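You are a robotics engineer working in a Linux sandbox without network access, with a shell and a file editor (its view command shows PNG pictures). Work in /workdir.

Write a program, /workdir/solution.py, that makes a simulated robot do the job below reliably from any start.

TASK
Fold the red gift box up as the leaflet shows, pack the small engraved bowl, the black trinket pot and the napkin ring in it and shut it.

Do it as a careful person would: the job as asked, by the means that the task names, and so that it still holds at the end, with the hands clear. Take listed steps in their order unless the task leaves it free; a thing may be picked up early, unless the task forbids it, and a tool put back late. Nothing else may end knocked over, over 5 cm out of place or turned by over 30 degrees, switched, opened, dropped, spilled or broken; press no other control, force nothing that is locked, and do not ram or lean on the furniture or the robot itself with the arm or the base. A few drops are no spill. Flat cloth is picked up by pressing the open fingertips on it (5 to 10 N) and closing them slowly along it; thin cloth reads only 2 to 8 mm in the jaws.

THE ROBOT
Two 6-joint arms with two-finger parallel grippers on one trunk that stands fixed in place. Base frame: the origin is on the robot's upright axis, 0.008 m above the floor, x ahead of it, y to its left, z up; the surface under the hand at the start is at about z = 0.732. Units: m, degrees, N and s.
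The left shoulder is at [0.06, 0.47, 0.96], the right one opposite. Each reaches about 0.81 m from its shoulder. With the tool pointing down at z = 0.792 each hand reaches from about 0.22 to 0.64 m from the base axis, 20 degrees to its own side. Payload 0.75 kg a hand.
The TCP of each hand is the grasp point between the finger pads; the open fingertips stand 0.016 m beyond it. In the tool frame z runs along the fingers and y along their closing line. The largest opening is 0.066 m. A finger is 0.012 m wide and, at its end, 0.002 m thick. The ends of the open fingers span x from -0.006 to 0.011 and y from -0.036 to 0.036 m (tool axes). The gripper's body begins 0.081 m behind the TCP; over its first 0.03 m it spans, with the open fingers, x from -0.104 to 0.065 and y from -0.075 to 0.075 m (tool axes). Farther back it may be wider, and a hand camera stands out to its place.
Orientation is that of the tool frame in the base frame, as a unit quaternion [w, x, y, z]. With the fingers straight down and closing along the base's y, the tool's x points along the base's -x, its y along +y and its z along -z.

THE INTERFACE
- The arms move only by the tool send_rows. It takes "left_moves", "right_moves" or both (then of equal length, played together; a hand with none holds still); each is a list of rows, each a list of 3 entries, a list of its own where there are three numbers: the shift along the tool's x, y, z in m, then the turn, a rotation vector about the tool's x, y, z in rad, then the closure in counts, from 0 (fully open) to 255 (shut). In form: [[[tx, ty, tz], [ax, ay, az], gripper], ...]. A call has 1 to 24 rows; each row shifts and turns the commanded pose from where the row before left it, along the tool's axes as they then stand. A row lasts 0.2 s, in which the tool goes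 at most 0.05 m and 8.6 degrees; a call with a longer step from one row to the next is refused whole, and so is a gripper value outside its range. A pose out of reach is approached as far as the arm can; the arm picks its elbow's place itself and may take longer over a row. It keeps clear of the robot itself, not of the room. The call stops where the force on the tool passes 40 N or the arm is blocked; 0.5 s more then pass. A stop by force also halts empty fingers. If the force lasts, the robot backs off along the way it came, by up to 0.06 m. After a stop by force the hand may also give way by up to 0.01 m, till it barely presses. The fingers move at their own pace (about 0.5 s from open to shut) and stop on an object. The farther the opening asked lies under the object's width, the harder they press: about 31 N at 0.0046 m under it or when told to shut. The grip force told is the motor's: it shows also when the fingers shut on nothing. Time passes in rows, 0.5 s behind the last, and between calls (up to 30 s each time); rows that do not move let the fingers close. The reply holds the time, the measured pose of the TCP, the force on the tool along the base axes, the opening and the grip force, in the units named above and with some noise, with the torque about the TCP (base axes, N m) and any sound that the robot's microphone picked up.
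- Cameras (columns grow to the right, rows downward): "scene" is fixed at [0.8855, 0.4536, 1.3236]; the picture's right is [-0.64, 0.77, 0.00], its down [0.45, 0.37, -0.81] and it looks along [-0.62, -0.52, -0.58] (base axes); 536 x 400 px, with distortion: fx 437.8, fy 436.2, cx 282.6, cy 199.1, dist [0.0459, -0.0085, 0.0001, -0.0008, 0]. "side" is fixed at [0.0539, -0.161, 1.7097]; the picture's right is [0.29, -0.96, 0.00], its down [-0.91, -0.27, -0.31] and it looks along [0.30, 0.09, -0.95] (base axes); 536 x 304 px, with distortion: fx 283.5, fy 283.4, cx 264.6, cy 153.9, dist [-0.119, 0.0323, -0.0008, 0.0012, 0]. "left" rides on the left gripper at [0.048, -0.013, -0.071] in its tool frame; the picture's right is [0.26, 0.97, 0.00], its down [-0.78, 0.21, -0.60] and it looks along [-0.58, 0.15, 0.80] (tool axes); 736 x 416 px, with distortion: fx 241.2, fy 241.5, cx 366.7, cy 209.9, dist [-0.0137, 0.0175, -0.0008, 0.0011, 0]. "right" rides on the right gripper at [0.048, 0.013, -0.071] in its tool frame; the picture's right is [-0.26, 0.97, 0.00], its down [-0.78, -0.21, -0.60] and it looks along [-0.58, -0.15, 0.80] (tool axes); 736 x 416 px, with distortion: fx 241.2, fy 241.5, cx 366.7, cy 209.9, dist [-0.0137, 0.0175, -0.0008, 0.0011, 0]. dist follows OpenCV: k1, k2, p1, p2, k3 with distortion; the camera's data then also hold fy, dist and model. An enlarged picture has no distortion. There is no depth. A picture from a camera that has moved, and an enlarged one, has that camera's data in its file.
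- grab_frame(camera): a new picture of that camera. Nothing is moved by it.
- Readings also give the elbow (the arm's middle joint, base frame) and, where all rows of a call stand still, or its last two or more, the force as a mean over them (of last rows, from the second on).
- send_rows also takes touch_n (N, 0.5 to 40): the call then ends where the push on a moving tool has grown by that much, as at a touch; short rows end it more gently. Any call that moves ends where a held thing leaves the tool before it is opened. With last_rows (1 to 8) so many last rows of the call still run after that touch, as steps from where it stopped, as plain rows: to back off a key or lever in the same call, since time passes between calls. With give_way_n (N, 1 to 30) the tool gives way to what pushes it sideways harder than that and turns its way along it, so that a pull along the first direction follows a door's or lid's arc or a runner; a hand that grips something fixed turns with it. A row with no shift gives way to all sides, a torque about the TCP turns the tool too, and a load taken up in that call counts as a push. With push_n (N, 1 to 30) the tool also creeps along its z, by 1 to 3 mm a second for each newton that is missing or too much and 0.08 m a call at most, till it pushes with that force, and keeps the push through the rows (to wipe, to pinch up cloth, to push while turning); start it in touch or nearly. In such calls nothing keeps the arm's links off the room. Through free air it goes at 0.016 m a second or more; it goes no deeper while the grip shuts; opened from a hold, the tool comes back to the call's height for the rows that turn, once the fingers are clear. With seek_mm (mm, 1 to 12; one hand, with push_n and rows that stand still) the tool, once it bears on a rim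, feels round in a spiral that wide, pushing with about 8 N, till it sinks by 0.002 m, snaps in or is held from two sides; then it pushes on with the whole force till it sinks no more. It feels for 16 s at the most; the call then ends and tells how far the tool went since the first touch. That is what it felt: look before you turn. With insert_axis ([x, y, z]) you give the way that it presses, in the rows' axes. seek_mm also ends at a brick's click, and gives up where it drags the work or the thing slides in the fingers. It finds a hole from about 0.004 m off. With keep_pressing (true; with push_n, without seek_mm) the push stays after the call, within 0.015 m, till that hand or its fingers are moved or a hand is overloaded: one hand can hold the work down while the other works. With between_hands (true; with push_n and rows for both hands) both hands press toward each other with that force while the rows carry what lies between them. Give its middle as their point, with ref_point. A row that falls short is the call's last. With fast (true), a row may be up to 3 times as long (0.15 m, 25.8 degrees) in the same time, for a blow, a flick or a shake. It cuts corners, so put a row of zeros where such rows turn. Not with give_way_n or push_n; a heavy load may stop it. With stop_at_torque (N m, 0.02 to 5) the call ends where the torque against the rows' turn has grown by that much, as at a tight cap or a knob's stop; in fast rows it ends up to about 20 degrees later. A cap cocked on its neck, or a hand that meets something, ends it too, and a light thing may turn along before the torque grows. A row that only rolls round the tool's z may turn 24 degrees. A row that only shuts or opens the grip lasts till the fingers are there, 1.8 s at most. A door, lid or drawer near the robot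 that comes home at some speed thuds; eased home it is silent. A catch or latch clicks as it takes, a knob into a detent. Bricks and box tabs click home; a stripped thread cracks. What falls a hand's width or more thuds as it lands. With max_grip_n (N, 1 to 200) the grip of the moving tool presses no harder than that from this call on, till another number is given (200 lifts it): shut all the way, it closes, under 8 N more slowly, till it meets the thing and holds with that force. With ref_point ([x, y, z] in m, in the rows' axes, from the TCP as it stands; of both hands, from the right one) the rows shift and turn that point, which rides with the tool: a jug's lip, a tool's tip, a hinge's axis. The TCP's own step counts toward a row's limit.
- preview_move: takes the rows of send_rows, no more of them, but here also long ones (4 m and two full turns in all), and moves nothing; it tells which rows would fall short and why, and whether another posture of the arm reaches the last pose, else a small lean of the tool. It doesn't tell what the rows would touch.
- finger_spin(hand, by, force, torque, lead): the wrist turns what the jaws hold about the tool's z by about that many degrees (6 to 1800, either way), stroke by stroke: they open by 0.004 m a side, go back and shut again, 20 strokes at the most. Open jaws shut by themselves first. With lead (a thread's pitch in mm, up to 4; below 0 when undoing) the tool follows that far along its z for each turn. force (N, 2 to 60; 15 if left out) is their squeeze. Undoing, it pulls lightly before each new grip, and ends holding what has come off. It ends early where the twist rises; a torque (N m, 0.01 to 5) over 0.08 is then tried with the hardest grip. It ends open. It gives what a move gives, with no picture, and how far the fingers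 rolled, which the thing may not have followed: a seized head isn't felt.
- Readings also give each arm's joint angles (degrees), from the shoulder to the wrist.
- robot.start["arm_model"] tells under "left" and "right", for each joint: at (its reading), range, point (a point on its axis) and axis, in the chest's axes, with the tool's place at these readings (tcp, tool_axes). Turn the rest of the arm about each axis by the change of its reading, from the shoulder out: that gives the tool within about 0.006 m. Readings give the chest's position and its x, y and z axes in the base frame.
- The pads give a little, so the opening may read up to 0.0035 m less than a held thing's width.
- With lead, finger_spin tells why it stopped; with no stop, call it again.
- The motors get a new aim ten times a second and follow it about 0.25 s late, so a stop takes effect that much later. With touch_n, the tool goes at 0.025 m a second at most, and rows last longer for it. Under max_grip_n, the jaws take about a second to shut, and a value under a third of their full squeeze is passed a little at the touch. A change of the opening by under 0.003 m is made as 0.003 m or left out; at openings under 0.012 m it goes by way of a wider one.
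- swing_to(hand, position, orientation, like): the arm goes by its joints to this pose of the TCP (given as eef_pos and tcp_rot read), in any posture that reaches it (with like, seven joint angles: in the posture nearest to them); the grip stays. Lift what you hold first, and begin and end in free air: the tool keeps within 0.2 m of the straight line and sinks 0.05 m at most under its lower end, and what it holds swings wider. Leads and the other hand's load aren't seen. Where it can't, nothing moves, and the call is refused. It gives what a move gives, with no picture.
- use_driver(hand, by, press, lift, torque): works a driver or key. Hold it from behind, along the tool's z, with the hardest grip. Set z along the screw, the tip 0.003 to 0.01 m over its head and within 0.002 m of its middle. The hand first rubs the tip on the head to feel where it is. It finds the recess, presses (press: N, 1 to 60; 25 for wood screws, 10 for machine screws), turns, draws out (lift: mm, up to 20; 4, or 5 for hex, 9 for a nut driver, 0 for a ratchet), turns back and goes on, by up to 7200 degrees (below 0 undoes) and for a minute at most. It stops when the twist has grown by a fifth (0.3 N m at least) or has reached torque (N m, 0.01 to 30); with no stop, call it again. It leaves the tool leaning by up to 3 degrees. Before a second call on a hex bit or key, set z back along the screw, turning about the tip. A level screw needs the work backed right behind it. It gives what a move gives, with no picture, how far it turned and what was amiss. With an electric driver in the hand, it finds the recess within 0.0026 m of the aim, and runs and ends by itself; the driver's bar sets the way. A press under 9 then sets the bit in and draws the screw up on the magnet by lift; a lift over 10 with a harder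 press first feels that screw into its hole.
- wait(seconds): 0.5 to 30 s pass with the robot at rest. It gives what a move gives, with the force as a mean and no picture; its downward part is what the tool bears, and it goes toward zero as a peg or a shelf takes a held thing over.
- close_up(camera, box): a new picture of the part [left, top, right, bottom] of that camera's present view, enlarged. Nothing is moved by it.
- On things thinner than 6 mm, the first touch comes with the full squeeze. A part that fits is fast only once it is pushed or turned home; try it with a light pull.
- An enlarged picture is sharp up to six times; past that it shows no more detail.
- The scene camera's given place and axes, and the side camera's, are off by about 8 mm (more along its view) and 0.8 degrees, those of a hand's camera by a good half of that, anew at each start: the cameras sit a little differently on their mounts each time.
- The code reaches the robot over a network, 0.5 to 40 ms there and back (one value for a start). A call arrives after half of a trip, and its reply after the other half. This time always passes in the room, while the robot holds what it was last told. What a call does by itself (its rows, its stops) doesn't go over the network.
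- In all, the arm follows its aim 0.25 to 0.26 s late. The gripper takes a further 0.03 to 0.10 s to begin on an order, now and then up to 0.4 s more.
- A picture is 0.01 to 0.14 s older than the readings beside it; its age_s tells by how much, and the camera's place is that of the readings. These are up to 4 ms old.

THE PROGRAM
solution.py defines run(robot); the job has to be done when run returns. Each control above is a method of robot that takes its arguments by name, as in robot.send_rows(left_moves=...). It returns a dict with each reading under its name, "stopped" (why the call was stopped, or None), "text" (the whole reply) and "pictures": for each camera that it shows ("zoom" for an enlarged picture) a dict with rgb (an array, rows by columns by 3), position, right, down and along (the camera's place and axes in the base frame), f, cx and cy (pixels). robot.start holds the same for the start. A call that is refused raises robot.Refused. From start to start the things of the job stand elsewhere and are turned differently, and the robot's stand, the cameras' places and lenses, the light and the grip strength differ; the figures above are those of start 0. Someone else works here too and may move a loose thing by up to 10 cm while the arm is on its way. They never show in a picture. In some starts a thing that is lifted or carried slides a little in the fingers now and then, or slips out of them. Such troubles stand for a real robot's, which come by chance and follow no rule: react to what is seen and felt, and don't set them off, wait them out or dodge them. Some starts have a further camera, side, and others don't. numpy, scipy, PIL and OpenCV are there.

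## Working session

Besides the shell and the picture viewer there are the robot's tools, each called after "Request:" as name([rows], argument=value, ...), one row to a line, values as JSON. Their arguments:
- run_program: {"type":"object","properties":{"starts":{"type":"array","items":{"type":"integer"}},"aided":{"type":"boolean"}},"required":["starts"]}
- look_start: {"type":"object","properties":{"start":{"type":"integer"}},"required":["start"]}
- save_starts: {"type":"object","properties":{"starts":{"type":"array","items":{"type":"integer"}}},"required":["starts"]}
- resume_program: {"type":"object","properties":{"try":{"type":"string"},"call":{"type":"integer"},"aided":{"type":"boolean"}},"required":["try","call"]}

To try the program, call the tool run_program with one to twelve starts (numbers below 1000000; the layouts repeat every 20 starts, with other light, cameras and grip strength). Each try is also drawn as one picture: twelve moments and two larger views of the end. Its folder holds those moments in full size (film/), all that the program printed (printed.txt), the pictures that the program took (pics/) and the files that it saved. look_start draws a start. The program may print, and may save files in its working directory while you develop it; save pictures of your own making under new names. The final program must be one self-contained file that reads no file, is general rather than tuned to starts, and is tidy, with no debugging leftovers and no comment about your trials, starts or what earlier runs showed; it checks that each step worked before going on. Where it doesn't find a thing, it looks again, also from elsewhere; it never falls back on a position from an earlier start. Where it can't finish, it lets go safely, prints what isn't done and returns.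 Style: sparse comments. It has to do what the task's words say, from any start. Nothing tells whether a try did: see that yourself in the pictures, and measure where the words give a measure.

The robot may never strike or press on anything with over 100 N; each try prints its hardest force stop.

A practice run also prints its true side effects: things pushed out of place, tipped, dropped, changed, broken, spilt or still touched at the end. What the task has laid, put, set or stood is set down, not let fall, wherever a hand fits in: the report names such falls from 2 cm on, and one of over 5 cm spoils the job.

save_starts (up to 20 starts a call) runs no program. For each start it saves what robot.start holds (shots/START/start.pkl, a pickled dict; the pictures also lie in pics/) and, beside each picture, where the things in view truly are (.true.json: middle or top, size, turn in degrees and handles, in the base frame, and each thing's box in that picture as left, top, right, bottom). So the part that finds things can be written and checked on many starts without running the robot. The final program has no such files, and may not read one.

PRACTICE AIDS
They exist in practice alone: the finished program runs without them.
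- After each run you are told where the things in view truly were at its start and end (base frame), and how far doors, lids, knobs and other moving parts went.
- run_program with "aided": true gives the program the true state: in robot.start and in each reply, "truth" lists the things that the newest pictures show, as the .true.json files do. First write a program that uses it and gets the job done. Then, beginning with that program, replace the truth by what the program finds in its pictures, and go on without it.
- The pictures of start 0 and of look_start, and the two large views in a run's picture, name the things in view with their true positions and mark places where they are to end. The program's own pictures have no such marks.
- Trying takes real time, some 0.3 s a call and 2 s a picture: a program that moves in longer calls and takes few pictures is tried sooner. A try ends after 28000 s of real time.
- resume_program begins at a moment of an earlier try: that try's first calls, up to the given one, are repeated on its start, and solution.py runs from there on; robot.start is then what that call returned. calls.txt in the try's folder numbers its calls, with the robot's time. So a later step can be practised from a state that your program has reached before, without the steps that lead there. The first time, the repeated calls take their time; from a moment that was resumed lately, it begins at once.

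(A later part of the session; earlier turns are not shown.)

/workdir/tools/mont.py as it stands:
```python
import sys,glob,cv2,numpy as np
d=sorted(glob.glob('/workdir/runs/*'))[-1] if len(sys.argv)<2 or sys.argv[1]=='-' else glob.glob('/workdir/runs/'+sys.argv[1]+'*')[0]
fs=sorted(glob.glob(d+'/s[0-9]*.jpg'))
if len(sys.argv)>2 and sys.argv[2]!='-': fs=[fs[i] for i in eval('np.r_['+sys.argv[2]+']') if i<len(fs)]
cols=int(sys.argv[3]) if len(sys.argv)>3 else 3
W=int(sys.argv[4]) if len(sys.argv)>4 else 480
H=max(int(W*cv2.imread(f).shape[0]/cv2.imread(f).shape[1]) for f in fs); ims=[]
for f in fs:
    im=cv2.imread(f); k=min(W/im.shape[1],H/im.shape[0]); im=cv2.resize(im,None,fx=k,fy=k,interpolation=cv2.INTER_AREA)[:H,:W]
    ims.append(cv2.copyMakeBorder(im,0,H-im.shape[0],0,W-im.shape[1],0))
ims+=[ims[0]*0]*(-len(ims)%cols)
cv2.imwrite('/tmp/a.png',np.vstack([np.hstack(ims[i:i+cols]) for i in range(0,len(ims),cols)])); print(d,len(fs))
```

Request:
resume_program(try="042_start11", call=100, aided=true)

```text
start 11: the program ran to its end; ended at 433 s after 63 calls; force stops 0; side effects: none; picture: runs/043_start11/film.png
truly, at the start (base frame, m): red gift box middle [0.422, 0.003, 0.742], turned -14.0 degrees; small engraved bowl middle [0.322, -0.313, 0.752], turned -149.0 degrees; red gift box inside top [0.422, 0.005, 0.744], turned -14.0 degrees; black trinket pot middle [0.232, -0.185, 0.752], turned -84.0 degrees; napkin ring middle [0.5, -0.292, 0.753], turned -84.0 degrees; red gift box left side middle [0.303, 0.034, 0.742], turned to 0.0 degrees (shut 90.0, open 0.0); red gift box left front ear middle [0.275, -0.075, 0.742], turned to -0.0 degrees (shut 90.0, open 0.0); red gift box inner wall middle [0.379, -0.164, 0.742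], turned to -0.0 degrees (shut 90.0, open 0.0); red gift box left back ear middle [0.331, 0.143, 0.742], turned to 0.0 degrees (shut 90.0, open 0.0); red gift box front wall middle [0.394, -0.106, 0.742], turned to -0.0 degrees (shut 90.0, open 0.0); red gift box wall top middle [0.387, -0.135, 0.742], turned to -0.0 degrees (shut 90.0, open 0.0); red gift box back wall middle [0.45, 0.113, 0.742], turned to -0.0 degrees (shut 90.0, open 0.0); red gift box left lid wing middle [0.368, 0.249, 0.742], turned to 0.0 degrees (shut 90.0, open 0.0); red gift box right front ear middle [0.513, -0.136, 0.742], turned to -0.0 degrees (shut 90.0, open 0.0); red gift box right side middle [0.541, -0.027, 0.742], turned to 0.0 degrees (shut 90.0, open 0.0); red gift box lid middle [0.477, 0.218, 0.742], turned to 0.0 degrees (shut 90.0, open 0.0)
truly, at the end (base frame, m): red gift box middle [0.338, 0.056, 0.742], turned -6.0 degrees; small engraved bowl middle [0.322, -0.313, 0.752], turned -149.0 degrees; red gift box inside top [0.338, 0.058, 0.744], turned -6.0 degrees; black trinket pot middle [0.232, -0.185, 0.752], turned -84.0 degrees; napkin ring middle [0.5, -0.292, 0.753], turned -84.0 degrees; red gift box left lid wing middle [0.25, 0.292, 0.742], turned to 0.0 degrees (shut 90.0, open 0.0); red gift box lid middle [0.361, 0.276, 0.742], turned to -0.0 degrees (shut 90.0, open 0.0); red gift box lid flap middle [0.372, 0.379, 0.742], turned to 0.0 degrees (shut 90.0, open 0.0); red gift box left back ear middle [0.269, 0.153, 0.777], turned to 79.3 degrees (shut 90.0, open 0.0); red gift box back wall middle [0.35, 0.169, 0.742], turned to -0.0 degrees (shut 90.0, open 0.0); red gift box right lid wing middle [0.474, 0.268, 0.742], turned to 0.0 degrees (shut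 90.0, open 0.0); red gift box right back ear middle [0.426, 0.135, 0.778], turned to 81.0 degrees (shut 90.0, open 0.0); red gift box inner wall middle [0.327, -0.045, 0.819], turned to 30.1 degrees (shut 90.0, open 0.0); red gift box wall top middle [0.326, -0.056, 0.792], turned to 25.3 degrees (shut 90.0, open 0.0); red gift box left side middle [0.233, 0.068, 0.767], turned to 70.0 degrees (shut 90.0, open 0.0); red gift box front wall middle [0.327, -0.043, 0.766], turned to 60.6 degrees (shut 90.0, open 0.0)
truly, parts that move: red gift box left side turns from 90 (shut) to 0 (open) degrees: 0 at the start, 0 to 86.5 on the way, 70 at the end; red gift box left front ear turns from 90 (shut) to 0 (open) degrees: -0 at the start, -11.7 to 153.4 on the way, 89.6 at the end; red gift box inner wall turns from 90 (shut) to 0 (open) degrees: -0 at the start, -0 to 61.2 on the way, 30.1 at the end; red gift box left back ear turns from 90 (shut) to 0 (open) degrees: 0 at the start, -11.6 to 135.5 on the way, 79.3 at the end; red gift box front wall turns from 90 (shut) to 0 (open) degrees: -0 at the start, -0 to 106.4 on the way, 60.6 at the end; red gift box wall top turns from 90 (shut) to 0 (open) degrees: -0 at the start, -0 to 45.6 on the way, 25.3 at the end; red gift box back wall turns from 90 (shut) to 0 (open) degrees: -0 at the start, -0 to 0.1 on the way, -0 at the end; red gift box left lid wing turns from 90 (shut) to 0 (open) degrees: 0 at the start, 0 to 0 on the way, 0 at the end
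[338, 55, 742] y-6 t0
ear  r tip[-19.7 -57.9 11.9] err[ 1.3 -2.8 0.9] F[ 0.6 1.5 -4.5] w65.9 | nFE=139 nBE=79 fBE=81 fFE=82 nS=84 fS=74 box[338, 55, 742] y-6 t0
done  | nFE=82 fBE=81 nBE=79 fFE=82 fS=74 nS=78 box[338, 55, 742] y-6 t0
KEEP d 125
edge  r tip[  3. -132.7  5.5] err[ 2.3 -2.7 1.7] F[ 0.9  9. -10.6] w66.2 | fBE=81 nBE=79 fFE=82 nFE=82 fS=74 nS=78 box[338, 55, 742] y-6 t0
9,-0/9; edge  r tip[  2.8 -132.5  5.3] err[ 2.3 -2.5 1.6] F[ 1.2 6.8 -7.3] w66.2 | fBE=81 nBE=79 fFE=82 nFE=82 fS=74 nS=78 box[338, 55, 742] y-6 t0
59/0 4,-0/6; 59/7 5,0/7; 59/15 5,-0/8; 59/22 5,-1/8; 58/31 6,-0/10; 57/46 5,-0/11; lifted  r tip[  2.4 -114.2  47.4] err[ 2.1 -1.2 1.9] F[0.1 3.5 5. ] w65.9 | I=36 T=15 fBE=81 nBE=79 fFE=82 nFE=82 fS=74 nS=78 box[338, 55, 742] y-6 t0
set  | I=14 T=1 fBE=81 nBE=79 fFE=82 nFE=82 fS=74 nS=78 box[338, 55, 742] y-6 t0
front  r tip[  1.2 -177.9  43.5] err[ 1.2 -1.1 1.9] F[ -0.5  4.5 -15.8] w0.0 | I=32 T=12 fBE=81 nBE=79 F=9 fS=74 nS=78 fFE=82 nFE=82 box[338, 55, 742] y-6 t0
front  r tip[  1.3 -122.6  84.4] err[ 1.2 -2.3 1.5] F[ 2.  8.9 -17.9] w40.0 | I=43 T=16 F=44 fBE=81 nBE=79 fFE=82 nFE=82 fS=74 nS=78 box[338, 55, 742] y-6 t0
front  r tip[ 1.7 -57.2 80.6] err[ 1.6 -0.9 3.9] F[ 1.  5.7 -10.9] w50.3 | T=14 I=36 F=93 fBE=81 nBE=79 fFE=102 nFE=105 fS=75 nS=78 box[338, 55, 742] y-6 t0
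front  r tip[ 2.1 -46.4 70. ] err[ 2.1 -0.5 3.9] F[ 1.9 7.9 -9.6] w47.0 | T=23 I=44 F=96 fFE=116 fBE=81 nBE=79 nFE=123 fS=74 nS=76 box[338, 55, 742] y-6 t0
front  r tip[ 2.2 -42.7 64.6] err[ 2.4 2. 13.7] F[ 1.3  4.5 -11.1] w46.6 | T=28 I=47 F=97 fFE=120 fBE=81 nBE=79 nFE=127 fS=75 nS=75 box[338, 55, 742] y-6 t0
front  r tip[ 2.4 -43.2 63. ] err[ 2.6 5.9 27.7] F[ 3.5  6.6 -17. ] w41.4 | I=50 T=28 F=97 fFE=122 fBE=81 nBE=79 nFE=124 fS=76 nS=75 box[338, 56, 742] y-6 t0
front  r tip[ 3.3 -44.1 61.2] err[ 3.4 12.5 37.3] F[ 2.8  2. -15.3] w36.6 | I=61 T=20 F=98 fBE=81 fFE=130 nBE=79 nFE=125 fS=75 nS=76 box[338, 56, 742] y-6 t0
front  r tip[ 5.9 -56.4 59.6] err[ 5.9 15.3 42.5] F[ 1.5  1.9 -14.8] w17.8 | T=31 I=47 F=100 fBE=81 nBE=79 fFE=141 nFE=140 fS=74 nS=74 box[338, 56, 742] y-6 t0
shut  r tip[ 6.5 -65.8 57.1] err[ 6.5 14.8 40.6] F[ 0.9  1. -14.6] w0.0 | T=46 I=31 F=105 fBE=81 nBE=79 fFE=153 nFE=153 fS=70 nS=70 box[338, 56, 742] y-6 t0
[] done  r tip[ 1.5 -66.9 89.5] err[ 1.5 -1.3 3. ] F[-0.5 0.4 7. ] w30.0 | I=33 T=28 F=77 fBE=81 nBE=79 fFE=90 nFE=90 fS=68 nS=70 box[338, 56, 742] y-6 t0
KEEP e 162
end  | nBE=79 fBE=81 I=30 T=25 nS=70 F=61 box[338, 56, 742] y-6 t0
```

```bash
cd /workdir && head -7 runs/043*/printed.txt | cut -c1-200; python3 tools/mont.py - 0,2,3,4,5,8 3 520
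```

```text
ear  l tip[21.2 56.5 13.7] err[0.2 1.4 2.7] F[ 1.8 -3.3 -11.4] w65.9 | fBE=139 fS=82 nS=86 fFE=-7 nFE=-12 nBE=-12 box[339, 59, 742] y-6 t0
done  | fBE=81 nS=86 fS=76 nBE=-12 fFE=-7 nFE=-12 box[339, 59, 742] y-6 t0
ear  l tip[-19.9 56.1 13. ] err[1.1 1. 2.1] F[ 0.8 -2.8 -10.4] w65.9 | nBE=136 fBE=81 nS=85 fS=76 fFE=-7 nFE=-12 box[339, 58, 742] y-6 t0
done  | nBE=79 fBE=81 fS=76 nS=79 fFE=-7 nFE=-12 box[339, 58, 742] y-6 t0
ear  r tip[ 22.3 -57.4 11.6] err[ 1.3 -2.3 0.6] F[-0.2 -0.1 -1.6] w65.9 | fFE=140 fBE=81 nBE=79 fS=81 nS=79 nFE=-12 box[338, 55, 742] y-6 t0
done  | fFE=82 nBE=79 fBE=81 fS=74 nS=79 nFE=-12 box[338, 55, 742] y-6 t0
ear  r tip[-19.7 -57.9 11.9] err[ 1.3 -2.8 0.9] F[ 0.6 1.5 -4.5] w65.9 | nFE=139 nBE=79 fBE=81 fFE=82 nS=84 fS=74 box[338, 55, 742] y-6 t0
/workdir/runs/043_start11 6
```

View /tmp/a.png

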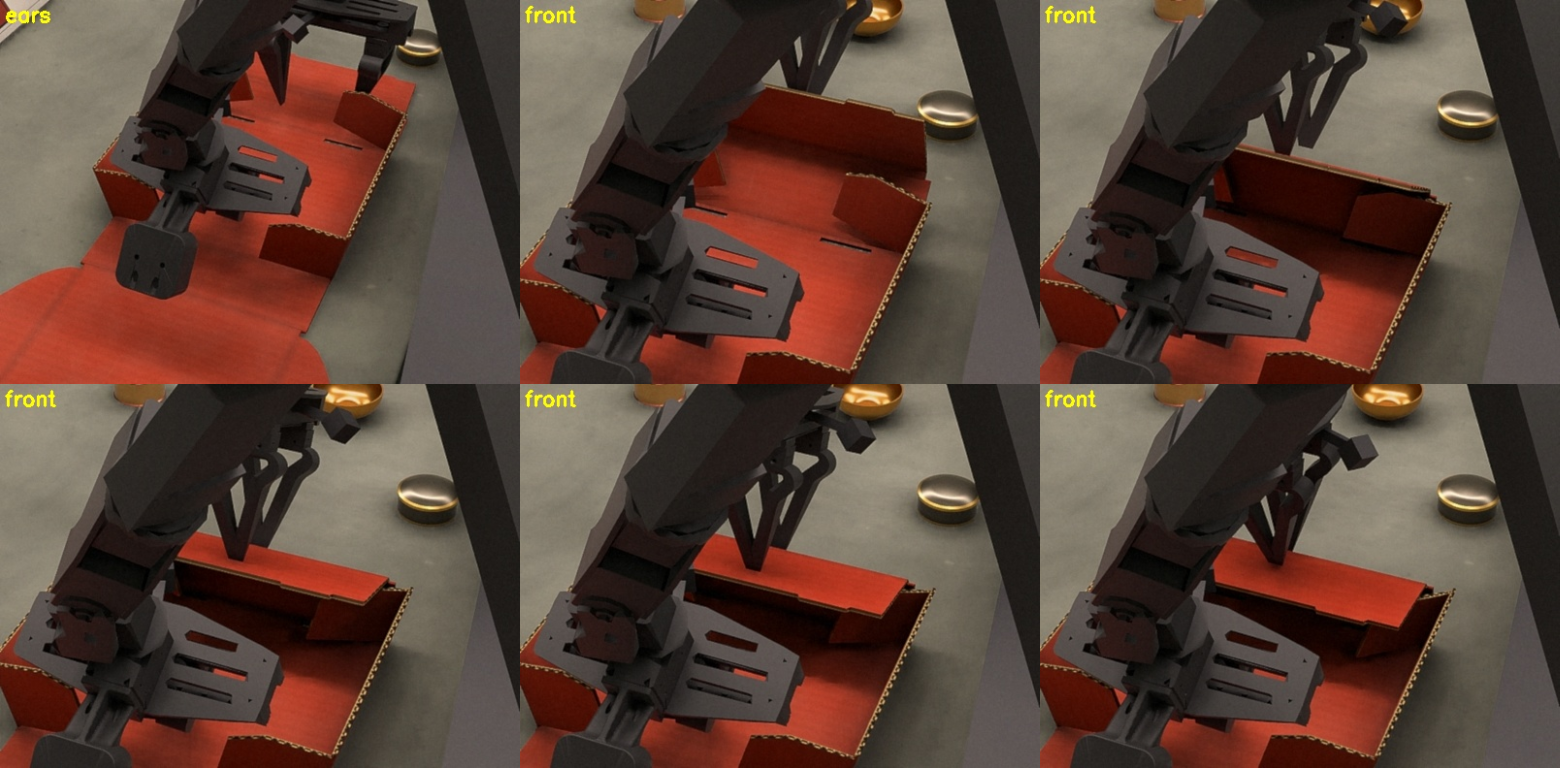

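```bash
cd /workdir && wc -l src/*.py && cat src/a_geom.py src/b_model.py
```

```text
  101 src/a_geom.py
   86 src/b_model.py
   42 src/c_vision.py
  166 src/d_arm.py
  118 src/dev.py
   49 src/e0.py
   62 src/e1.py
   19 src/e2.py
  188 src/e_track.py
  278 src/g_hands.py
   12 src/x.py
 1121 total
import math

import cv2
import numpy as np
from scipy.spatial.transform import Rotation

HANDS = ("left", "right")
X, Y, Z = np.eye(3)


def unit(v):
    v = np.asarray(v, float)
    return v / np.linalg.norm(v)


def rot(w):
    return cv2.Rodrigues(np.asarray(w, float))[0]


def rotvec(R):
    return Rotation.from_matrix(R).as_rotvec()


def turn(axis, degrees):
    return rot(np.asarray(axis, float) * math.radians(degrees))


def pose(R=None, p=(0, 0, 0)):
    T = np.eye(4)
    if R is not None:
        T[:3, :3] = R
    T[:3, 3] = p
    return T


def inv(T):
    return pose(T[:3, :3].T, -T[:3, :3].T @ T[:3, 3])


def apply(T, points):
    return np.asarray(points, float) @ T[:3, :3].T + T[:3, 3]


def twist(x):
    return pose(rot(x[3:6]), x[:3])


def about(point, axis, degrees):
    R = turn(axis, degrees)
    return pose(R, point - R @ point)


def between(A, B, s):
    R = A[:3, :3] @ rot(s * rotvec(A[:3, :3].T @ B[:3, :3]))
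    return pose(R, A[:3, 3] + s * (B[:3, 3] - A[:3, 3]))


def gap(A, B):
    """Distance (m) and angle (degrees) between two poses."""
    return (np.linalg.norm(A[:3, 3] - B[:3, 3]),
            math.degrees(np.linalg.norm(rotvec(A[:3, :3].T @ B[:3, :3]))))


class Chain:
    """Kinematics of one arm in the base frame; angles in degrees."""

    def __init__(self, model, chest):
        real = [i for i, a in enumerate(model["axis"]) if np.linalg.norm(a) > 0.5]
        self.real = real
        self.at = np.array(model["at"], float)[real]
        self.range = np.array(model["range"], float)[real]
        self.point = np.array(model["point"], float)[real] + chest
        self.axis = np.array([unit(model["axis"][i]) for i in real])
        U, _, V = np.linalg.svd(np.array(model["tool_axes"], float).T)
        self.tool = pose(U @ V, np.array(model["tcp"]) + chest)

    def links(self, q):
        T, points, axes = np.eye(4), [], []
        for p, a, d in zip(self.point, self.axis, q - self.at):
            points.append(T[:3, :3] @ p + T[:3, 3])
            axes.append(T[:3, :3] @ a)
            T = T @ about(p, a, d)
        return T @ self.tool, np.array(points), np.array(axes)

    def fk(self, q):
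        return self.links(q)[0]

    def jacobian(self, q):
        T, points, axes = self.links(q)
        return T, np.vstack([np.cross(axes, T[:3, 3] - points).T, axes.T])

    def ik(self, goal, q):
        q = np.array(q, float)
        for _ in range(40):
            T, J = self.jacobian(q)
            e = np.r_[goal[:3, 3] - T[:3, 3], rotvec(goal[:3, :3] @ T[:3, :3].T)]
            if np.abs(e).max() < 2e-5:
                return q, True
            step = np.degrees(np.linalg.solve(J.T @ J + 1e-5 * np.eye(6), J.T @ e))
            q = np.clip(q + step * min(1.0, 20 / np.abs(step).max()), *self.range.T)
        return q, False
from a_geom import *  # BUILD-DROP


# The blank in its own frame: x toward the far side wall, y toward the lid, z up, origin mid-floor.
CARD = 0.0032
HALF_X, HALF_Y, WALL = 0.0965, 0.0865, 0.0532


def mirrored(half):
    return half + [(-x, y) for x, y in reversed(half)]


def blank_panels():
    """name: (parent, hinge point, hinge axis, outline); outlines in mm."""
    panels = {
        "floor": (None, (0, 0), X, mirrored([(96.5, -86.5), (96.5, 86.5)])),
        "front": ("floor", (0, -86.5), -X, mirrored([(96.5, -86.5), (98, -93), (98, -139.7)])),
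        "top": ("front", (0, -139.7), -X, mirrored([(93.4, -139.7), (93.2, -146.3)])),
        "inner": ("top", (0, -146.3), -X, mirrored(
            [(93.2, -146.3), (90.3, -195.8), (70.7, -195.8), (68.2, -198.7), (37.9, -198.7), (35, -195.8)])),
        "back": ("floor", (0, 86.5), X, mirrored([(97, 86.5), (97, 139.7)])),
        "lid": ("back", (0, 139.7), X, mirrored(
            [(93.7, 139.7), (93.7, 145.3), (92, 145.3), (92, 296), (93.7, 296), (93.7, 303.2)])),
        "tuck": ("lid", (0, 303.2), X, mirrored([(88, 303.2), (76.3, 347.6)])),
    }
    for tag, s in (("far", 1), ("near", -1)):
        def flip(points, t=1):
            return [(s * x, t * y) for x, y in points]
        ear = [(100, 83.2), (100, 142.2), (137.3, 142.2), (147.6, 122.4), (147.6, 83.2)]
        wing = [(92, 145.3), (101.6, 146.7), (110.2, 152.2), (120, 162.8), (129, 176.4), (138, 194.5),
                (138, 277.7), (93.7, 296), (92, 296)]
        side = [(96.5, -83.2), (149.7, -83.2), (149.7, 83.2), (96.5, 83.2)]
        panels[tag + "_side"] = ("floor", (s * 96.5, 0), -s * Y, flip(side))
        panels[tag + "_front_ear"] = (tag + "_side", (0, -83.2), -X, flip(ear, -1))
        panels[tag + "_back_ear"] = (tag + "_side", (0, 83.2), X, flip(ear))
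        panels[tag + "_wing"] = ("lid", (s * 92, 0), -s * Y, flip(wing))
    return {k: (parent, np.array([*hinge, 0.0]) / 1000, axis, np.array(outline, float) / 1000)
            for k, (parent, hinge, axis, outline) in panels.items()}


PANELS = blank_panels()
NAMES = list(PANELS)
FOLDS = NAMES[1:]
SLOTS = [np.array([(s * 35, -82.5), (s * 71.6, -82.5), (s * 71.6, -77.5), (s * 35, -77.5)]) / 1000 for s in (1, -1)]


def inside(polygon, points):
    x, y = points[:, :1], points[:, 1:2]
    (x0, y0), (x1, y1) = polygon.T, np.roll(polygon, -1, 0).T
    crosses = ((y0 > y) != (y1 > y)) & (x < x0 + (y - y0) * (x1 - x0) / (y1 - y0 + 1e-12))
    return crosses.sum(1) % 2 == 1


def cut_samples(step=0.004):
    """Points along the cut edges of the flat blank: panel number, point, outward normal."""
    owner, points, normals = [], [], []
    rings = [(i, PANELS[k][3], 1) for i, k in enumerate(NAMES)] + [(0, s, -1) for s in SLOTS]
    for i, ring, sense in rings:
        for a, b in zip(ring, np.roll(ring, -1, 0)):
            count = int(np.linalg.norm(b - a) / step)
            if count < 2:
                continue
            p = a + (b - a) * ((np.arange(count) + 0.5) / count)[:, None]
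            n = unit([b[1] - a[1], a[0] - b[0]])
            if inside(ring, p[:1] + 1e-4 * n)[0] == (sense > 0):
                n = -n
            joined = np.zeros(count, bool)
            for j, k in enumerate(NAMES):
                if j != i:
                    joined |= inside(PANELS[k][3], p + 5e-4 * n)
            for q in p[~joined]:
                owner.append(i)
                points.append([*q, 0.0])
                normals.append([*n, 0.0])
    return np.array(owner), np.array(points), np.array(normals)


CUT_OWNER, CUT_POINT, CUT_NORMAL = cut_samples()


def panel_poses(frame, angles):
    poses = {"floor": frame}
    for k in FOLDS:
        parent, hinge, axis, _ = PANELS[k]
        poses[k] = poses[parent] @ about(hinge, axis, angles.get(k, 0.0))
    return poses
```

```bash
cd /workdir && cat src/c_vision.py src/d_arm.py
```

```text
from b_model import *  # BUILD-DROP


class View:
    """One picture with its lens and the camera pose that was read with it."""

    def __init__(self, picture):
        self.rgb = picture["rgb"]
        self.height, self.width = self.rgb.shape[:2]
        self.f = np.array([picture["f"], picture.get("fy", picture["f"])])
        self.centre = np.array([picture["cx"], picture["cy"]])
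        self.dist = np.array(picture.get("dist", np.zeros(5)), float)
        U, _, V = np.linalg.svd(np.array([picture["right"], picture["down"], picture["along"]]).T)
        self.read = pose(U @ V, picture["position"])
        self.smooth = cv2.GaussianBlur(self.rgb.astype(np.float32), (0, 0), 0.8)
        r, g, b = np.moveaxis(self.smooth, 2, 0)
        self.redness = r - np.maximum(g, b)

    def pixels(self, points):
        """Pixels of points given in the camera's frame."""
        p = points[:, :2] / np.maximum(points[:, 2:], 1e-3)
        x, y = p.T
        r2 = np.minimum(x * x + y * y, 4.0)
        k1, k2, p1, p2, k3 = self.dist
        radial = 1 + r2 * (k1 + r2 * (k2 + r2 * k3))
        bent = np.c_[x * radial + 2 * p1 * x * y + p2 * (r2 + 2 * x * x),
                     y * radial + p1 * (r2 + 2 * y * y) + 2 * p2 * x * y]
        return bent * self.f + self.centre

    def rays(self, pixels):
        K = np.array([[self.f[0], 0, self.centre[0]], [0, self.f[1], self.centre[1]], [0, 0, 1]])
        p = cv2.undistortPoints(np.asarray(pixels, np.float64).reshape(-1, 1, 2), K, self.dist)[:, 0]
        return np.c_[p, np.ones(len(p))]

    def within(self, pixels, margin=2):
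        x, y = pixels[..., 0], pixels[..., 1]
        return (x > margin) & (y > margin) & (x < self.width - 1 - margin) & (y < self.height - 1 - margin)


def sample(image, pixels):
    pixels = pixels.astype(np.float32)
    return cv2.remap(image, pixels[..., 0], pixels[..., 1], cv2.INTER_LINEAR, borderMode=cv2.BORDER_REPLICATE)
from c_vision import *  # BUILD-DROP


TIP = np.array([0.0025, 0.0, 0.016])
OPEN = 0.066
WRIST, REACH = 0.2, 0.56
# Per joint: stiffness (N m per degree), friction's play (degrees), and play and sag per N m of weight borne.
STIFFNESS = np.array([3.0, 4.2, 3.5, 0.6, 0.8, 0.5])
PLAY = np.array([0.165, 0.46, 0.39, 0.17, 0.21, 0.22])
LOADED_PLAY = np.array([0, 0.1, 0, 0, 0, 0])
SAG = np.array([0, 0.21, 0.08, 0.5, 0.3, 0])


class Failed(Exception):
    pass


def tool(tip, along, jaw, offset=0.0):
    """Tool pose with the fingers along `along`, closing along `jaw`, and the tip point `offset` up the jaw at `tip`."""
    z = unit(along)
    y = unit(jaw - z * (np.asarray(jaw) @ z))
    R = np.c_[np.cross(y, z), y, z]
    return pose(R, np.asarray(tip) - R @ (TIP + offset * Y))


def read_pose(reply, hand):
    w, x, y, z = reply[hand + "_tcp_rot"]
    return pose(Rotation.from_quat([x, y, z, w]).as_matrix(), reply[hand + "_eef_pos"])


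class Arm:
    """One arm: the motors' readings, their calibration and the pose last commanded."""

    def __init__(self, start, hand):
        self.hand = hand
        self.chain = Chain(start["arm_model"][hand], np.array(start["chest position"]))
        self.shoulder = self.chain.point[1]
        self.offsets = np.zeros(6)
        self.nominal_mount = inv(self.chain.tool) @ View(start["pictures"][hand]).read
        self.mount = self.nominal_mount.copy()
        self.update(start)
        self.command = read_pose(start, hand)
        self.aim = self.q.copy()
        self.lead = np.zeros(6)
        self.opening = OPEN
        self.press = np.zeros(3)
        self.weight = np.zeros(3)

    def update(self, reply):
        joints = np.array(reply[self.hand + "_joint angles"], float)[self.chain.real]
        self.q = self.chain.ik(read_pose(reply, self.hand), joints)[0]
        self.width = reply[self.hand + "_width"]
        self.force = np.array(reply[self.hand + "_force"])

    @property
    def pose(self):
        return self.chain.fk(self.q + self.offsets)

    @property
    def goal(self):
        return self.chain.fk(self.aim + self.offsets)

    def joints(self, T, seed=None):
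        q, ok = self.chain.ik(T, (self.aim if seed is None else seed) + self.offsets)
        return q - self.offsets, ok and q[2] > 17

    def loads(self, q):
        """Joint torques from the arm's weight, and per newton pushed at the fingertip."""
        T, points, axes = self.chain.links(q)
        elbow, wrist = points[2], points[4]
        masses = [(1, 0.8, 0.7 * elbow + 0.3 * points[1]), (2, 0.32, 0.65 * elbow + 0.35 * wrist),
                  (3, 0.41, 0.15 * elbow + 0.85 * wrist), (4, 0.12, wrist + 0.045 * T[:3, 2]),
                  (5, 0.6, apply(T, [-0.012, 0, -0.1]))]
        weight = sum(9.81 * mass * (np.cross(Z, place - points) * axes).sum(1) * (np.arange(6) <= link)
                     for link, mass, place in masses)
        return weight, np.cross(axes, apply(T, TIP) - points)

    def lead_to(self, T, force):
        """The command that brings the tool to T, each joint led through its friction, and presses with `force`."""
        q, ok = self.joints(T)
        if not ok:
            raise Failed(f"the {self.hand} arm can't reach {np.round(T[:3, 3], 3)}")
        self.lead = np.clip(self.lead + (q - self.aim) / 0.08, -1, 1)
        self.aim = q
        weight, levers = self.loads(q)
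        return self.chain.fk(q + self.lead * (PLAY + LOADED_PLAY * np.abs(weight)) - SAG * weight
                             + levers @ force / STIFFNESS)

    @property
    def felt(self):
        """The force that the fingertip exerts, from how far the joints trail their command."""
        weight, levers = self.loads(self.q)
        trail = self.chain.ik(self.command, self.q)[0] - self.q + SAG * weight
        play = PLAY + LOADED_PLAY * np.abs(weight)
        return np.linalg.lstsq(levers / (STIFFNESS * play)[:, None], trail / play, rcond=None)[0]


class Step:
    """A waypoint of one hand; what is left out stays as it was."""

    def __init__(self, T=None, opening=None, force=None, speed=0.025):
        self.T, self.opening, self.force, self.speed = T, opening, force, speed


class Mover:
    def __init__(self, robot):
        self.robot = robot
        self.arms = {hand: Arm(robot.start, hand) for hand in HANDS}
        self.left, self.right = self.arms.values()

    def took(self, reply):
        self.reply = reply
        for arm in self.arms.values():
            arm.update(reply)
        return reply

    def swing(self, arm, T):
        q, _ = arm.joints(T, arm.q)
        command = arm.chain.fk(q)
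        x, y, z, w = Rotation.from_matrix(command[:3, :3]).as_quat()
        like = np.zeros(7)
        like[arm.chain.real] = q
        self.took(self.robot.swing_to(hand=arm.hand, position=command[:3, 3].tolist(), orientation=[w, x, y, z],
                                      like=like.tolist()))
        arm.command, arm.aim, arm.lead, arm.press = command, arm.q.copy(), np.zeros(6), np.zeros(3)

    def play(self, plans, **options):
        """Run the hands through their lists of steps, side by side."""
        rows = {arm: [] for arm in plans}
        for i in range(max(map(len, plans.values()))):
            legs = {}
            for arm, steps in plans.items():
                step = steps[i] if i < len(steps) else Step()
                start = arm.goal
                legs[arm] = (start, start if step.T is None else step.T, arm.opening,
                             arm.opening if step.opening is None else step.opening, arm.press,
                             arm.press if step.force is None else np.asarray(step.force, float), step.speed)
            count = max(max(1, math.ceil(gap(a, b)[0] / speed), math.ceil(gap(a, b)[1] / min(7, 500 * speed)))
                        for a, b, *_, speed in legs.values())
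            for s in np.arange(1, count + 1) / count:
                commands = {}
                for arm, (a, b, open0, open1, press0, press1, _) in legs.items():
                    arm.opening, arm.press = open0 + s * (open1 - open0), press0 + s * (press1 - press0)
                    commands[arm] = arm.lead_to(between(a, b, s), arm.press)
                parts = max(math.ceil(max(gap(arm.command, c)[0] / 0.049, gap(arm.command, c)[1] / 8.4, 1e-9))
                            for arm, c in commands.items())
                for arm, c in commands.items():
                    for k in range(parts):
                        there = between(arm.command, c, 1 / (parts - k))
                        row = inv(arm.command) @ there
                        rows[arm].append([row[:3, 3].tolist(), rotvec(row[:3, :3]).tolist(),
                                          int(round(255 * (1 - arm.opening / OPEN)))])
                        arm.command = there
        for i in range(0, len(next(iter(rows.values()))), 24):
            reply = self.took(self.robot.send_rows(**{arm.hand + "_moves": r[i:i + 24] for arm, r in rows.items()},
                                                   **options))
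            if reply["stopped"] or "out of reach" in reply["text"]:
                raise Failed(reply["stopped"] or reply["text"])

    def go(self, arm, *steps, **options):
        self.play({arm: [s if isinstance(s, Step) else Step(s) for s in steps]}, **options)

    def shot(self, camera, box=None):
        reply = self.robot.close_up(camera=camera, box=box) if box else self.robot.grab_frame(camera=camera)
        self.last_picture = reply
        return Shot(next(iter(reply["pictures"].values())), camera, self.arms.get(camera))
```

```bash
cd /workdir && cat src/g_hands.py
```

```text
from e_track import *  # BUILD-DROP


def mm(*p):
    return np.array(p, float) / 1000


def leaning(dx, dy):
    """Direction of the fingers when the hand leans toward +x by dx and toward +y by dy degrees."""
    return -unit([math.tan(math.radians(dx)), math.tan(math.radians(dy)), 1])


def shifted(T, by):
    return pose(None, by) @ T


def tip_corners(T, opening):
    return apply(T, [[x, y * opening / 2, TIP[2]] for x in (-0.0025, 0.0075) for y in (1, -1)])


class Hands(Mover):
    """Moves that touch the box. `frame` and `angles` say where it lies and how it is folded."""

    def sign(self, arm):
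        return 1 if arm is self.left else -1

    def other(self, arm):
        return self.right if arm is self.left else self.left

    def height(self, arm):
        """Of the lowest fingertip corner above the middle of the floor's card."""
        return tip_corners(arm.pose, arm.width)[:, 2].min() - self.frame[2, 3]

    def tool(self, tip, lean, jaw, offset=0.0):
        """A hand's pose from figures in the box's frame; `tip` places the lowest corner of a fingertip."""
        T = tool(tip, leaning(*lean), jaw, offset)
        return self.frame @ shifted(T, 0.005 * T[:3, 0] * np.clip(10 * T[2, 0], -1, 1))

    def push(self, *force):
        return self.frame[:3, :3] @ np.array(force, float)

    def travel(self, arm, T, opening=None, clear=0.09):
        """Rise to `clear` above the table, cross over, and come down on T."""
        def raised(P):
            return shifted(P, Z * max(0.0, self.frame[2, 3] + clear - tip_corners(P, OPEN)[:, 2].min()))
        a, b = raised(arm.goal), raised(T)
        first = arm.joints(a)[0]
        ends = [arm.joints(b, np.r_[first[:3], 0, 70, roll]) for roll in (-120, 0, 120)]
        last = min(ends, key=lambda end: (not end[1], abs(end[0][5] - first[5])))[0]
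        count = math.ceil(max(gap(a, b)[0] / 0.04, np.abs(last - first).max() / 6, 1))
        steps = [Step(a, speed=0.03, force=np.zeros(3))]
        for s in np.arange(1, count + 1) / count:
            R = arm.chain.fk(first + s * (last - first) + arm.offsets)[:3, :3]
            wrist = (1 - s) * apply(a, -WRIST * Z) + s * apply(b, -WRIST * Z)
            steps.append(Step(pose(R, wrist + WRIST * R[:, 2]), opening, speed=0.045))
        self.go(arm, *steps, Step(T, speed=0.02), Step())

    def park(self, arm):
        s = self.sign(arm)
        self.travel(arm, tool([0.3, 0.33 * s, self.frame[2, 3] + 0.2], -Z, -s * X), clear=0.15)

    def land(self, arm, level, force):
        """Lower the fingertip onto what lies at `level` and press on it."""
        goal = shifted(arm.goal, Z * (self.frame[2, 3] + level - tip_corners(arm.goal, arm.opening)[:, 2].min()))
        self.go(arm, Step(goal, speed=0.004), Step(force=-0.5 * force * Z), Step(force=-force * Z), Step())
        for extra in (3, 6, 9):
            if self.height(arm) < level + 0.0012:
                break
            self.go(arm, Step(force=-(force + extra) * Z))

    def hold(self, arm, point, lean, force=22):
        """Pin the card to the table with the shut fingers."""
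        self.travel(arm, self.tool(mm(*point, 12), (0, self.sign(arm) * lean), -self.sign(arm) * X), 0.0)
        self.land(arm, CARD / 2, force)
        arm.weight = arm.press.copy()

    def lifting(self, arm):
        """Steps that take the force off where the hand stands, so that it drags nothing, and lift it."""
        return [Step(arm.pose, force=0.4 * arm.press * Z), Step(shifted(arm.pose, 0.004 * Z), force=np.zeros(3)),
                Step(shifted(arm.pose, 0.02 * Z), speed=0.008)]

    def let_go(self, arm):
        self.go(arm, *self.lifting(arm))

    def reaching(self, arm, tips, least=0):
        """Poses of the shut hand on these points, leaning toward its shoulder as far as the farthest needs."""
        home = unit((arm.shoulder - np.mean(tips, 0)) * [1, 1, 0])
        for lean in range(least, 46, 3):
            along = -turn(np.cross(Z, home), lean) @ Z
            poses = [tool(tip, along, -self.sign(arm) * X) for tip in tips]
            poses = [shifted(T, 0.005 * T[:3, 0] * np.clip(10 * T[2, 0], -1, 1)) for T in poses]
            if all(np.linalg.norm(apply(T, -WRIST * Z) - arm.shoulder) < REACH for T in poses):
                break
        return poses

    def rub(self, arm, tips, force=15):
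        """Press on the card at the first of these points and take it along through the others."""
        poses = self.reaching(arm, [tip + 0.01 * Z for tip in tips])
        self.travel(arm, poses[0], 0.0)
        self.land(arm, CARD / 2, force)
        down = arm.goal[:3, 3] - poses[0][:3, 3]
        steps = [Step(shifted(T, down), force=arm.press + 0.6 * force * unit(b - a), speed=0.008)
                 for T, a, b in zip(poses[1:], tips, tips[1:])]
        self.go(arm, Step(force=steps[0].force), *steps, Step())
        self.note("rub", arm)
        self.let_go(arm)

    def slide(self, way):
        """Shift the card without turning it."""
        arm = self.left if self.frame[1, 3] + way[1] / 2 > 0 else self.right
        spots = [apply(self.frame, mm(x, 45 * self.sign(arm), 2)) for x in (0, 30, 60, 120)]
        spot = next((p for p in spots if min(p[0], p[0] + way[0]) > 0.29), spots[-1])
        self.rub(arm, [spot, spot + way])
        self.frame = shifted(self.frame, way)
        return arm

    def swivel(self, mover, degrees):
        """Turn the card: one hand pins one end lightly, the other takes the other end round."""
        def spot(arm):
            y = 200 if arm is self.left else -112
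            spots = [apply(self.frame, mm(x, y, 2)) for x in (0, 40, 80)]
            return next((p for p in spots if p[0] > 0.29), spots[-1])
        pivot = self.other(mover)
        centre = spot(pivot)
        self.travel(pivot, self.reaching(pivot, [centre + 0.01 * Z])[0], 0.0)
        self.land(pivot, CARD / 2, 5)
        self.rub(mover, [apply(about(centre, Z, a), spot(mover)) for a in np.linspace(0, degrees, 4)], 18)
        self.let_go(pivot)
        self.frame = about(centre, Z, degrees) @ self.frame

    def braced(self, arm, steps):
        """Run one hand's steps while the other, which holds the card, meets their sideways force."""
        holder = self.other(arm)
        counter = [Step(force=None if s.force is None else holder.weight - 0.7 * s.force * [1, 1, 0]) for s in steps]
        self.play({arm: steps, holder: counter})

    def polar(self, arm, name, finger):
        """Radius and angle of one fingertip about a hinge of the lying card."""
        _, hinge, axis, _ = PANELS[name]
        p = apply(inv(self.frame) @ arm.pose, TIP + finger * arm.width / 2 * Y) - hinge
        out = p @ np.cross(Z, axis)
        return math.hypot(out, p[2]), math.degrees(math.atan2(p[2], out))

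    def lift_flap(self, arm, name, across, length, top=38):
        """Catch the edge of a flap that lies flat with one fingertip, and raise it by friction."""
        _, hinge, axis, _ = PANELS[name]
        out, along = np.cross(Z, axis), np.abs(axis)
        jaw = self.jaw_for(arm, out)
        push, sideways, angle, reached = 9.0, 0.0, 0.0, 0.0

        def at(radius, angle, up=0.0):
            tip = hinge + across * along + radius * (turn(axis, angle) @ out) + (up - 0.001) * Z
            return self.tool(tip, 5 * out[:2], jaw, OPEN / 2 * (jaw @ out))

        def force(angle):
            return self.push(*sideways * along - push * turn(axis, angle) @ out)

        def adjust(angle):
            felt = arm.felt @ self.frame[:3, :3]
            radial = -felt @ out / max(0.5, math.cos(math.radians(angle)))
            self.trace(f"{radial:.0f},{felt @ along:.0f}/{push:.0f};")
            return (np.clip(push + 0.8 * (5 + angle / 15 - radial), 6, 18),
                    np.clip(sideways - 0.7 * felt @ along, -4, 4))

        self.travel(arm, at(length + 0.005, 0, 0.01), OPEN)
        self.land(arm, -CARD / 2, 7)
        down = arm.press.copy()
        self.braced(arm, [Step(at(length, 0, -0.001), force=force(0) + down, speed=0.001), Step()])
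        self.note("edge", arm)
        push, sideways = adjust(0)
        self.braced(arm, [Step(force=force(0) + s * down) for s in (1, 0.8, 0.6, 0.4, 0.2, 0)])
        self.note("edge", arm)
        while reached < top and angle < top + 25:
            speed = 0.003 if angle else 0.001
            angle += math.degrees((0.008 if angle else 0.005) / length)
            self.braced(arm, [Step(at(length, angle), force=force(angle), speed=speed)])
            radius, there = self.polar(arm, name, jaw @ out)
            self.trace(f"{radius * 1000:.0f}/{there:.0f}")
            if radius < length - 0.0065:
                break
            reached = there
            push, sideways = adjust(there)
        self.note("lifted", arm)
        self.braced(arm, [Step(at(length + 0.005, reached + 4), force=np.zeros(3), speed=0.002),
                          Step(at(length + 0.014, reached), speed=0.005)])
        self.angles[name] = 0.5 * (reached - 10)
        return reached

    def jaw_for(self, arm, out):
        """Closing direction across a flap's edge that keeps the bulky side of the hand from the other hand."""
        return -self.sign(arm) * X if abs(out[0]) > 0.5 else Y

    def sweep_flap(self, arm, name, across, length, start, top, lean=0, strength=5):
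        """Push a flap that stands at `start` degrees from outside with one finger's pad, up and over to `top`."""
        _, hinge, axis, _ = PANELS[name]
        out = np.cross(Z, axis)
        jaw, lean = self.jaw_for(arm, out), 5 * out[:2] + lean * np.abs(axis[:2])

        def at(angle, off=0.0):
            R = turn(axis, angle)
            edge = R @ (length * out - (CARD / 2 + off) * Z)
            tip = edge - 0.01 * R @ out if angle > 80 else edge - 0.01 * Z
            tip[2] = max(tip[2], 0.001)
            return self.tool(hinge + across * np.abs(axis) + tip, lean, jaw, OPEN / 2 * (jaw @ out))

        self.travel(arm, shifted(at(start), 0.01 * self.push(*out)), OPEN, clear=max(0.07, length + 0.02))
        angles = np.linspace(start, top, math.ceil((top - start) / 10) + 1)

        def force(a):
            R = turn(axis, a)
            return self.push(*strength * a / 140 * R[:, 2] * [1, 1, a > 90] - np.interp(a, [40, 70], [5, 0]) * R @ out)

        self.braced(arm, [Step(at(a), force=force(a), speed=0.004 if a < 60 else 0.006) for a in angles] + [Step()])
        self.angles[name] = 85
        return [at(a, 0.002) for a in angles[::-1]]

    def fold_ear(self, arm, sx, sy):
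        """Swing an ear of a standing side round with the outer finger, pushing low down."""
        def at(x, y):
            T = self.tool(mm(sx * (x - 33), sy * y, 10), (0, sy * 11), -self.sign(arm) * X)
            return Step(T, speed=0.007)

        self.travel(arm, at(121, 123).T, OPEN)
        self.go(arm, at(98, 127), at(81, 124), at(66, 115), at(56, 100), at(54, 80), at(54, 60), Step())
        self.note("ear", arm)
        self.rest(6)
        self.go(arm, at(52, 85), at(52, 110))
        self.angles[("far" if sx > 0 else "near") + ("_back_ear" if sy > 0 else "_front_ear")] = 82

    def fold_front(self):
        """Raise the front wall, roll the inner wall over it and pinch the two together."""
        arm = self.right

        def at(front, rolled, opening, lean=28, radius=0.037):
            poses = panel_poses(np.eye(4), {"front": front, "top": 0.52 * rolled, "inner": 0.48 * rolled})
            if front + rolled < 75:
                tip = apply(poses["inner"], mm(0, -195.8, -2)) - 0.012 * Z - 0.002 * Y
            else:
                tip = apply(poses["inner"], [0, -0.1463 - radius, -0.003])
            tip[2] = max(tip[2], 0.001)
            if opening is None:
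                opening = (tip[1] + 0.0875) / math.cos(math.radians(lean))
            push = np.interp(front + rolled, [40, 70], [4, 1])
            return Step(self.tool(tip, (0, -lean), Y, opening / 2), opening, self.push(0, push, 0), 0.005)

        self.lift_flap(arm, "top", 0.0, 0.0561)
        self.see()
        self.note("set")
        first = at(0, 8, 0.0)
        self.travel(arm, shifted(first.T, self.push(0, -0.01, 0)), 0.0, clear=0.04)
        for group in ([at(0, 14, 0.0), at(3, 30, 0.0), at(12, 42, 0.0)], [at(28, 48, 0.02), at(48, 52, 0.04)],
                      [at(68, 60, 0.052), at(85, 70, 0.052)], [at(90, 82, None)], [at(90, 105, None, 22)],
                      [at(90, 130, None, 15)], [at(90, 155, None, 7)], [at(90, 175, None, 0)]):
            self.braced(arm, group)
            self.note("front", arm)
            self.snap("front", (0, -0.08, 0.04), 0.35)
        self.go(arm, Step(opening=0.0, force=np.zeros(3)), Step())
        self.note("shut", arm)
        self.trace(str([l for l in self.reply['text'].splitlines() if 'sound' in l or 'hear' in l or 'click' in l]))
        self.rest(4)
        self.go(arm, Step(opening=0.03), Step(shifted(arm.goal, 0.07 * Z)))
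        self.note("done", arm)

    def rest(self, seconds):
        self.took(self.robot.wait(seconds=seconds))

    def fold_side(self, name):
        s = 1 if name == "far_side" else -1
        lean = 12 * (s > 0)
        self.hold(self.right, (-55 * s, 20), 30)
        self.see()
        if self.lift_flap(self.left, name, 0.06, WALL) < 20:
            raise Failed('lift')
        self.see()
        back = self.sweep_flap(self.left, name, 0.06, WALL, max(8, self.angles[name] - 3), 150, lean=lean)
        self.note("top", self.left)
        self.rest(7)
        self.braced(self.left, [Step(T, force=np.zeros(3), speed=0.01) for T in back[:-4]])
```

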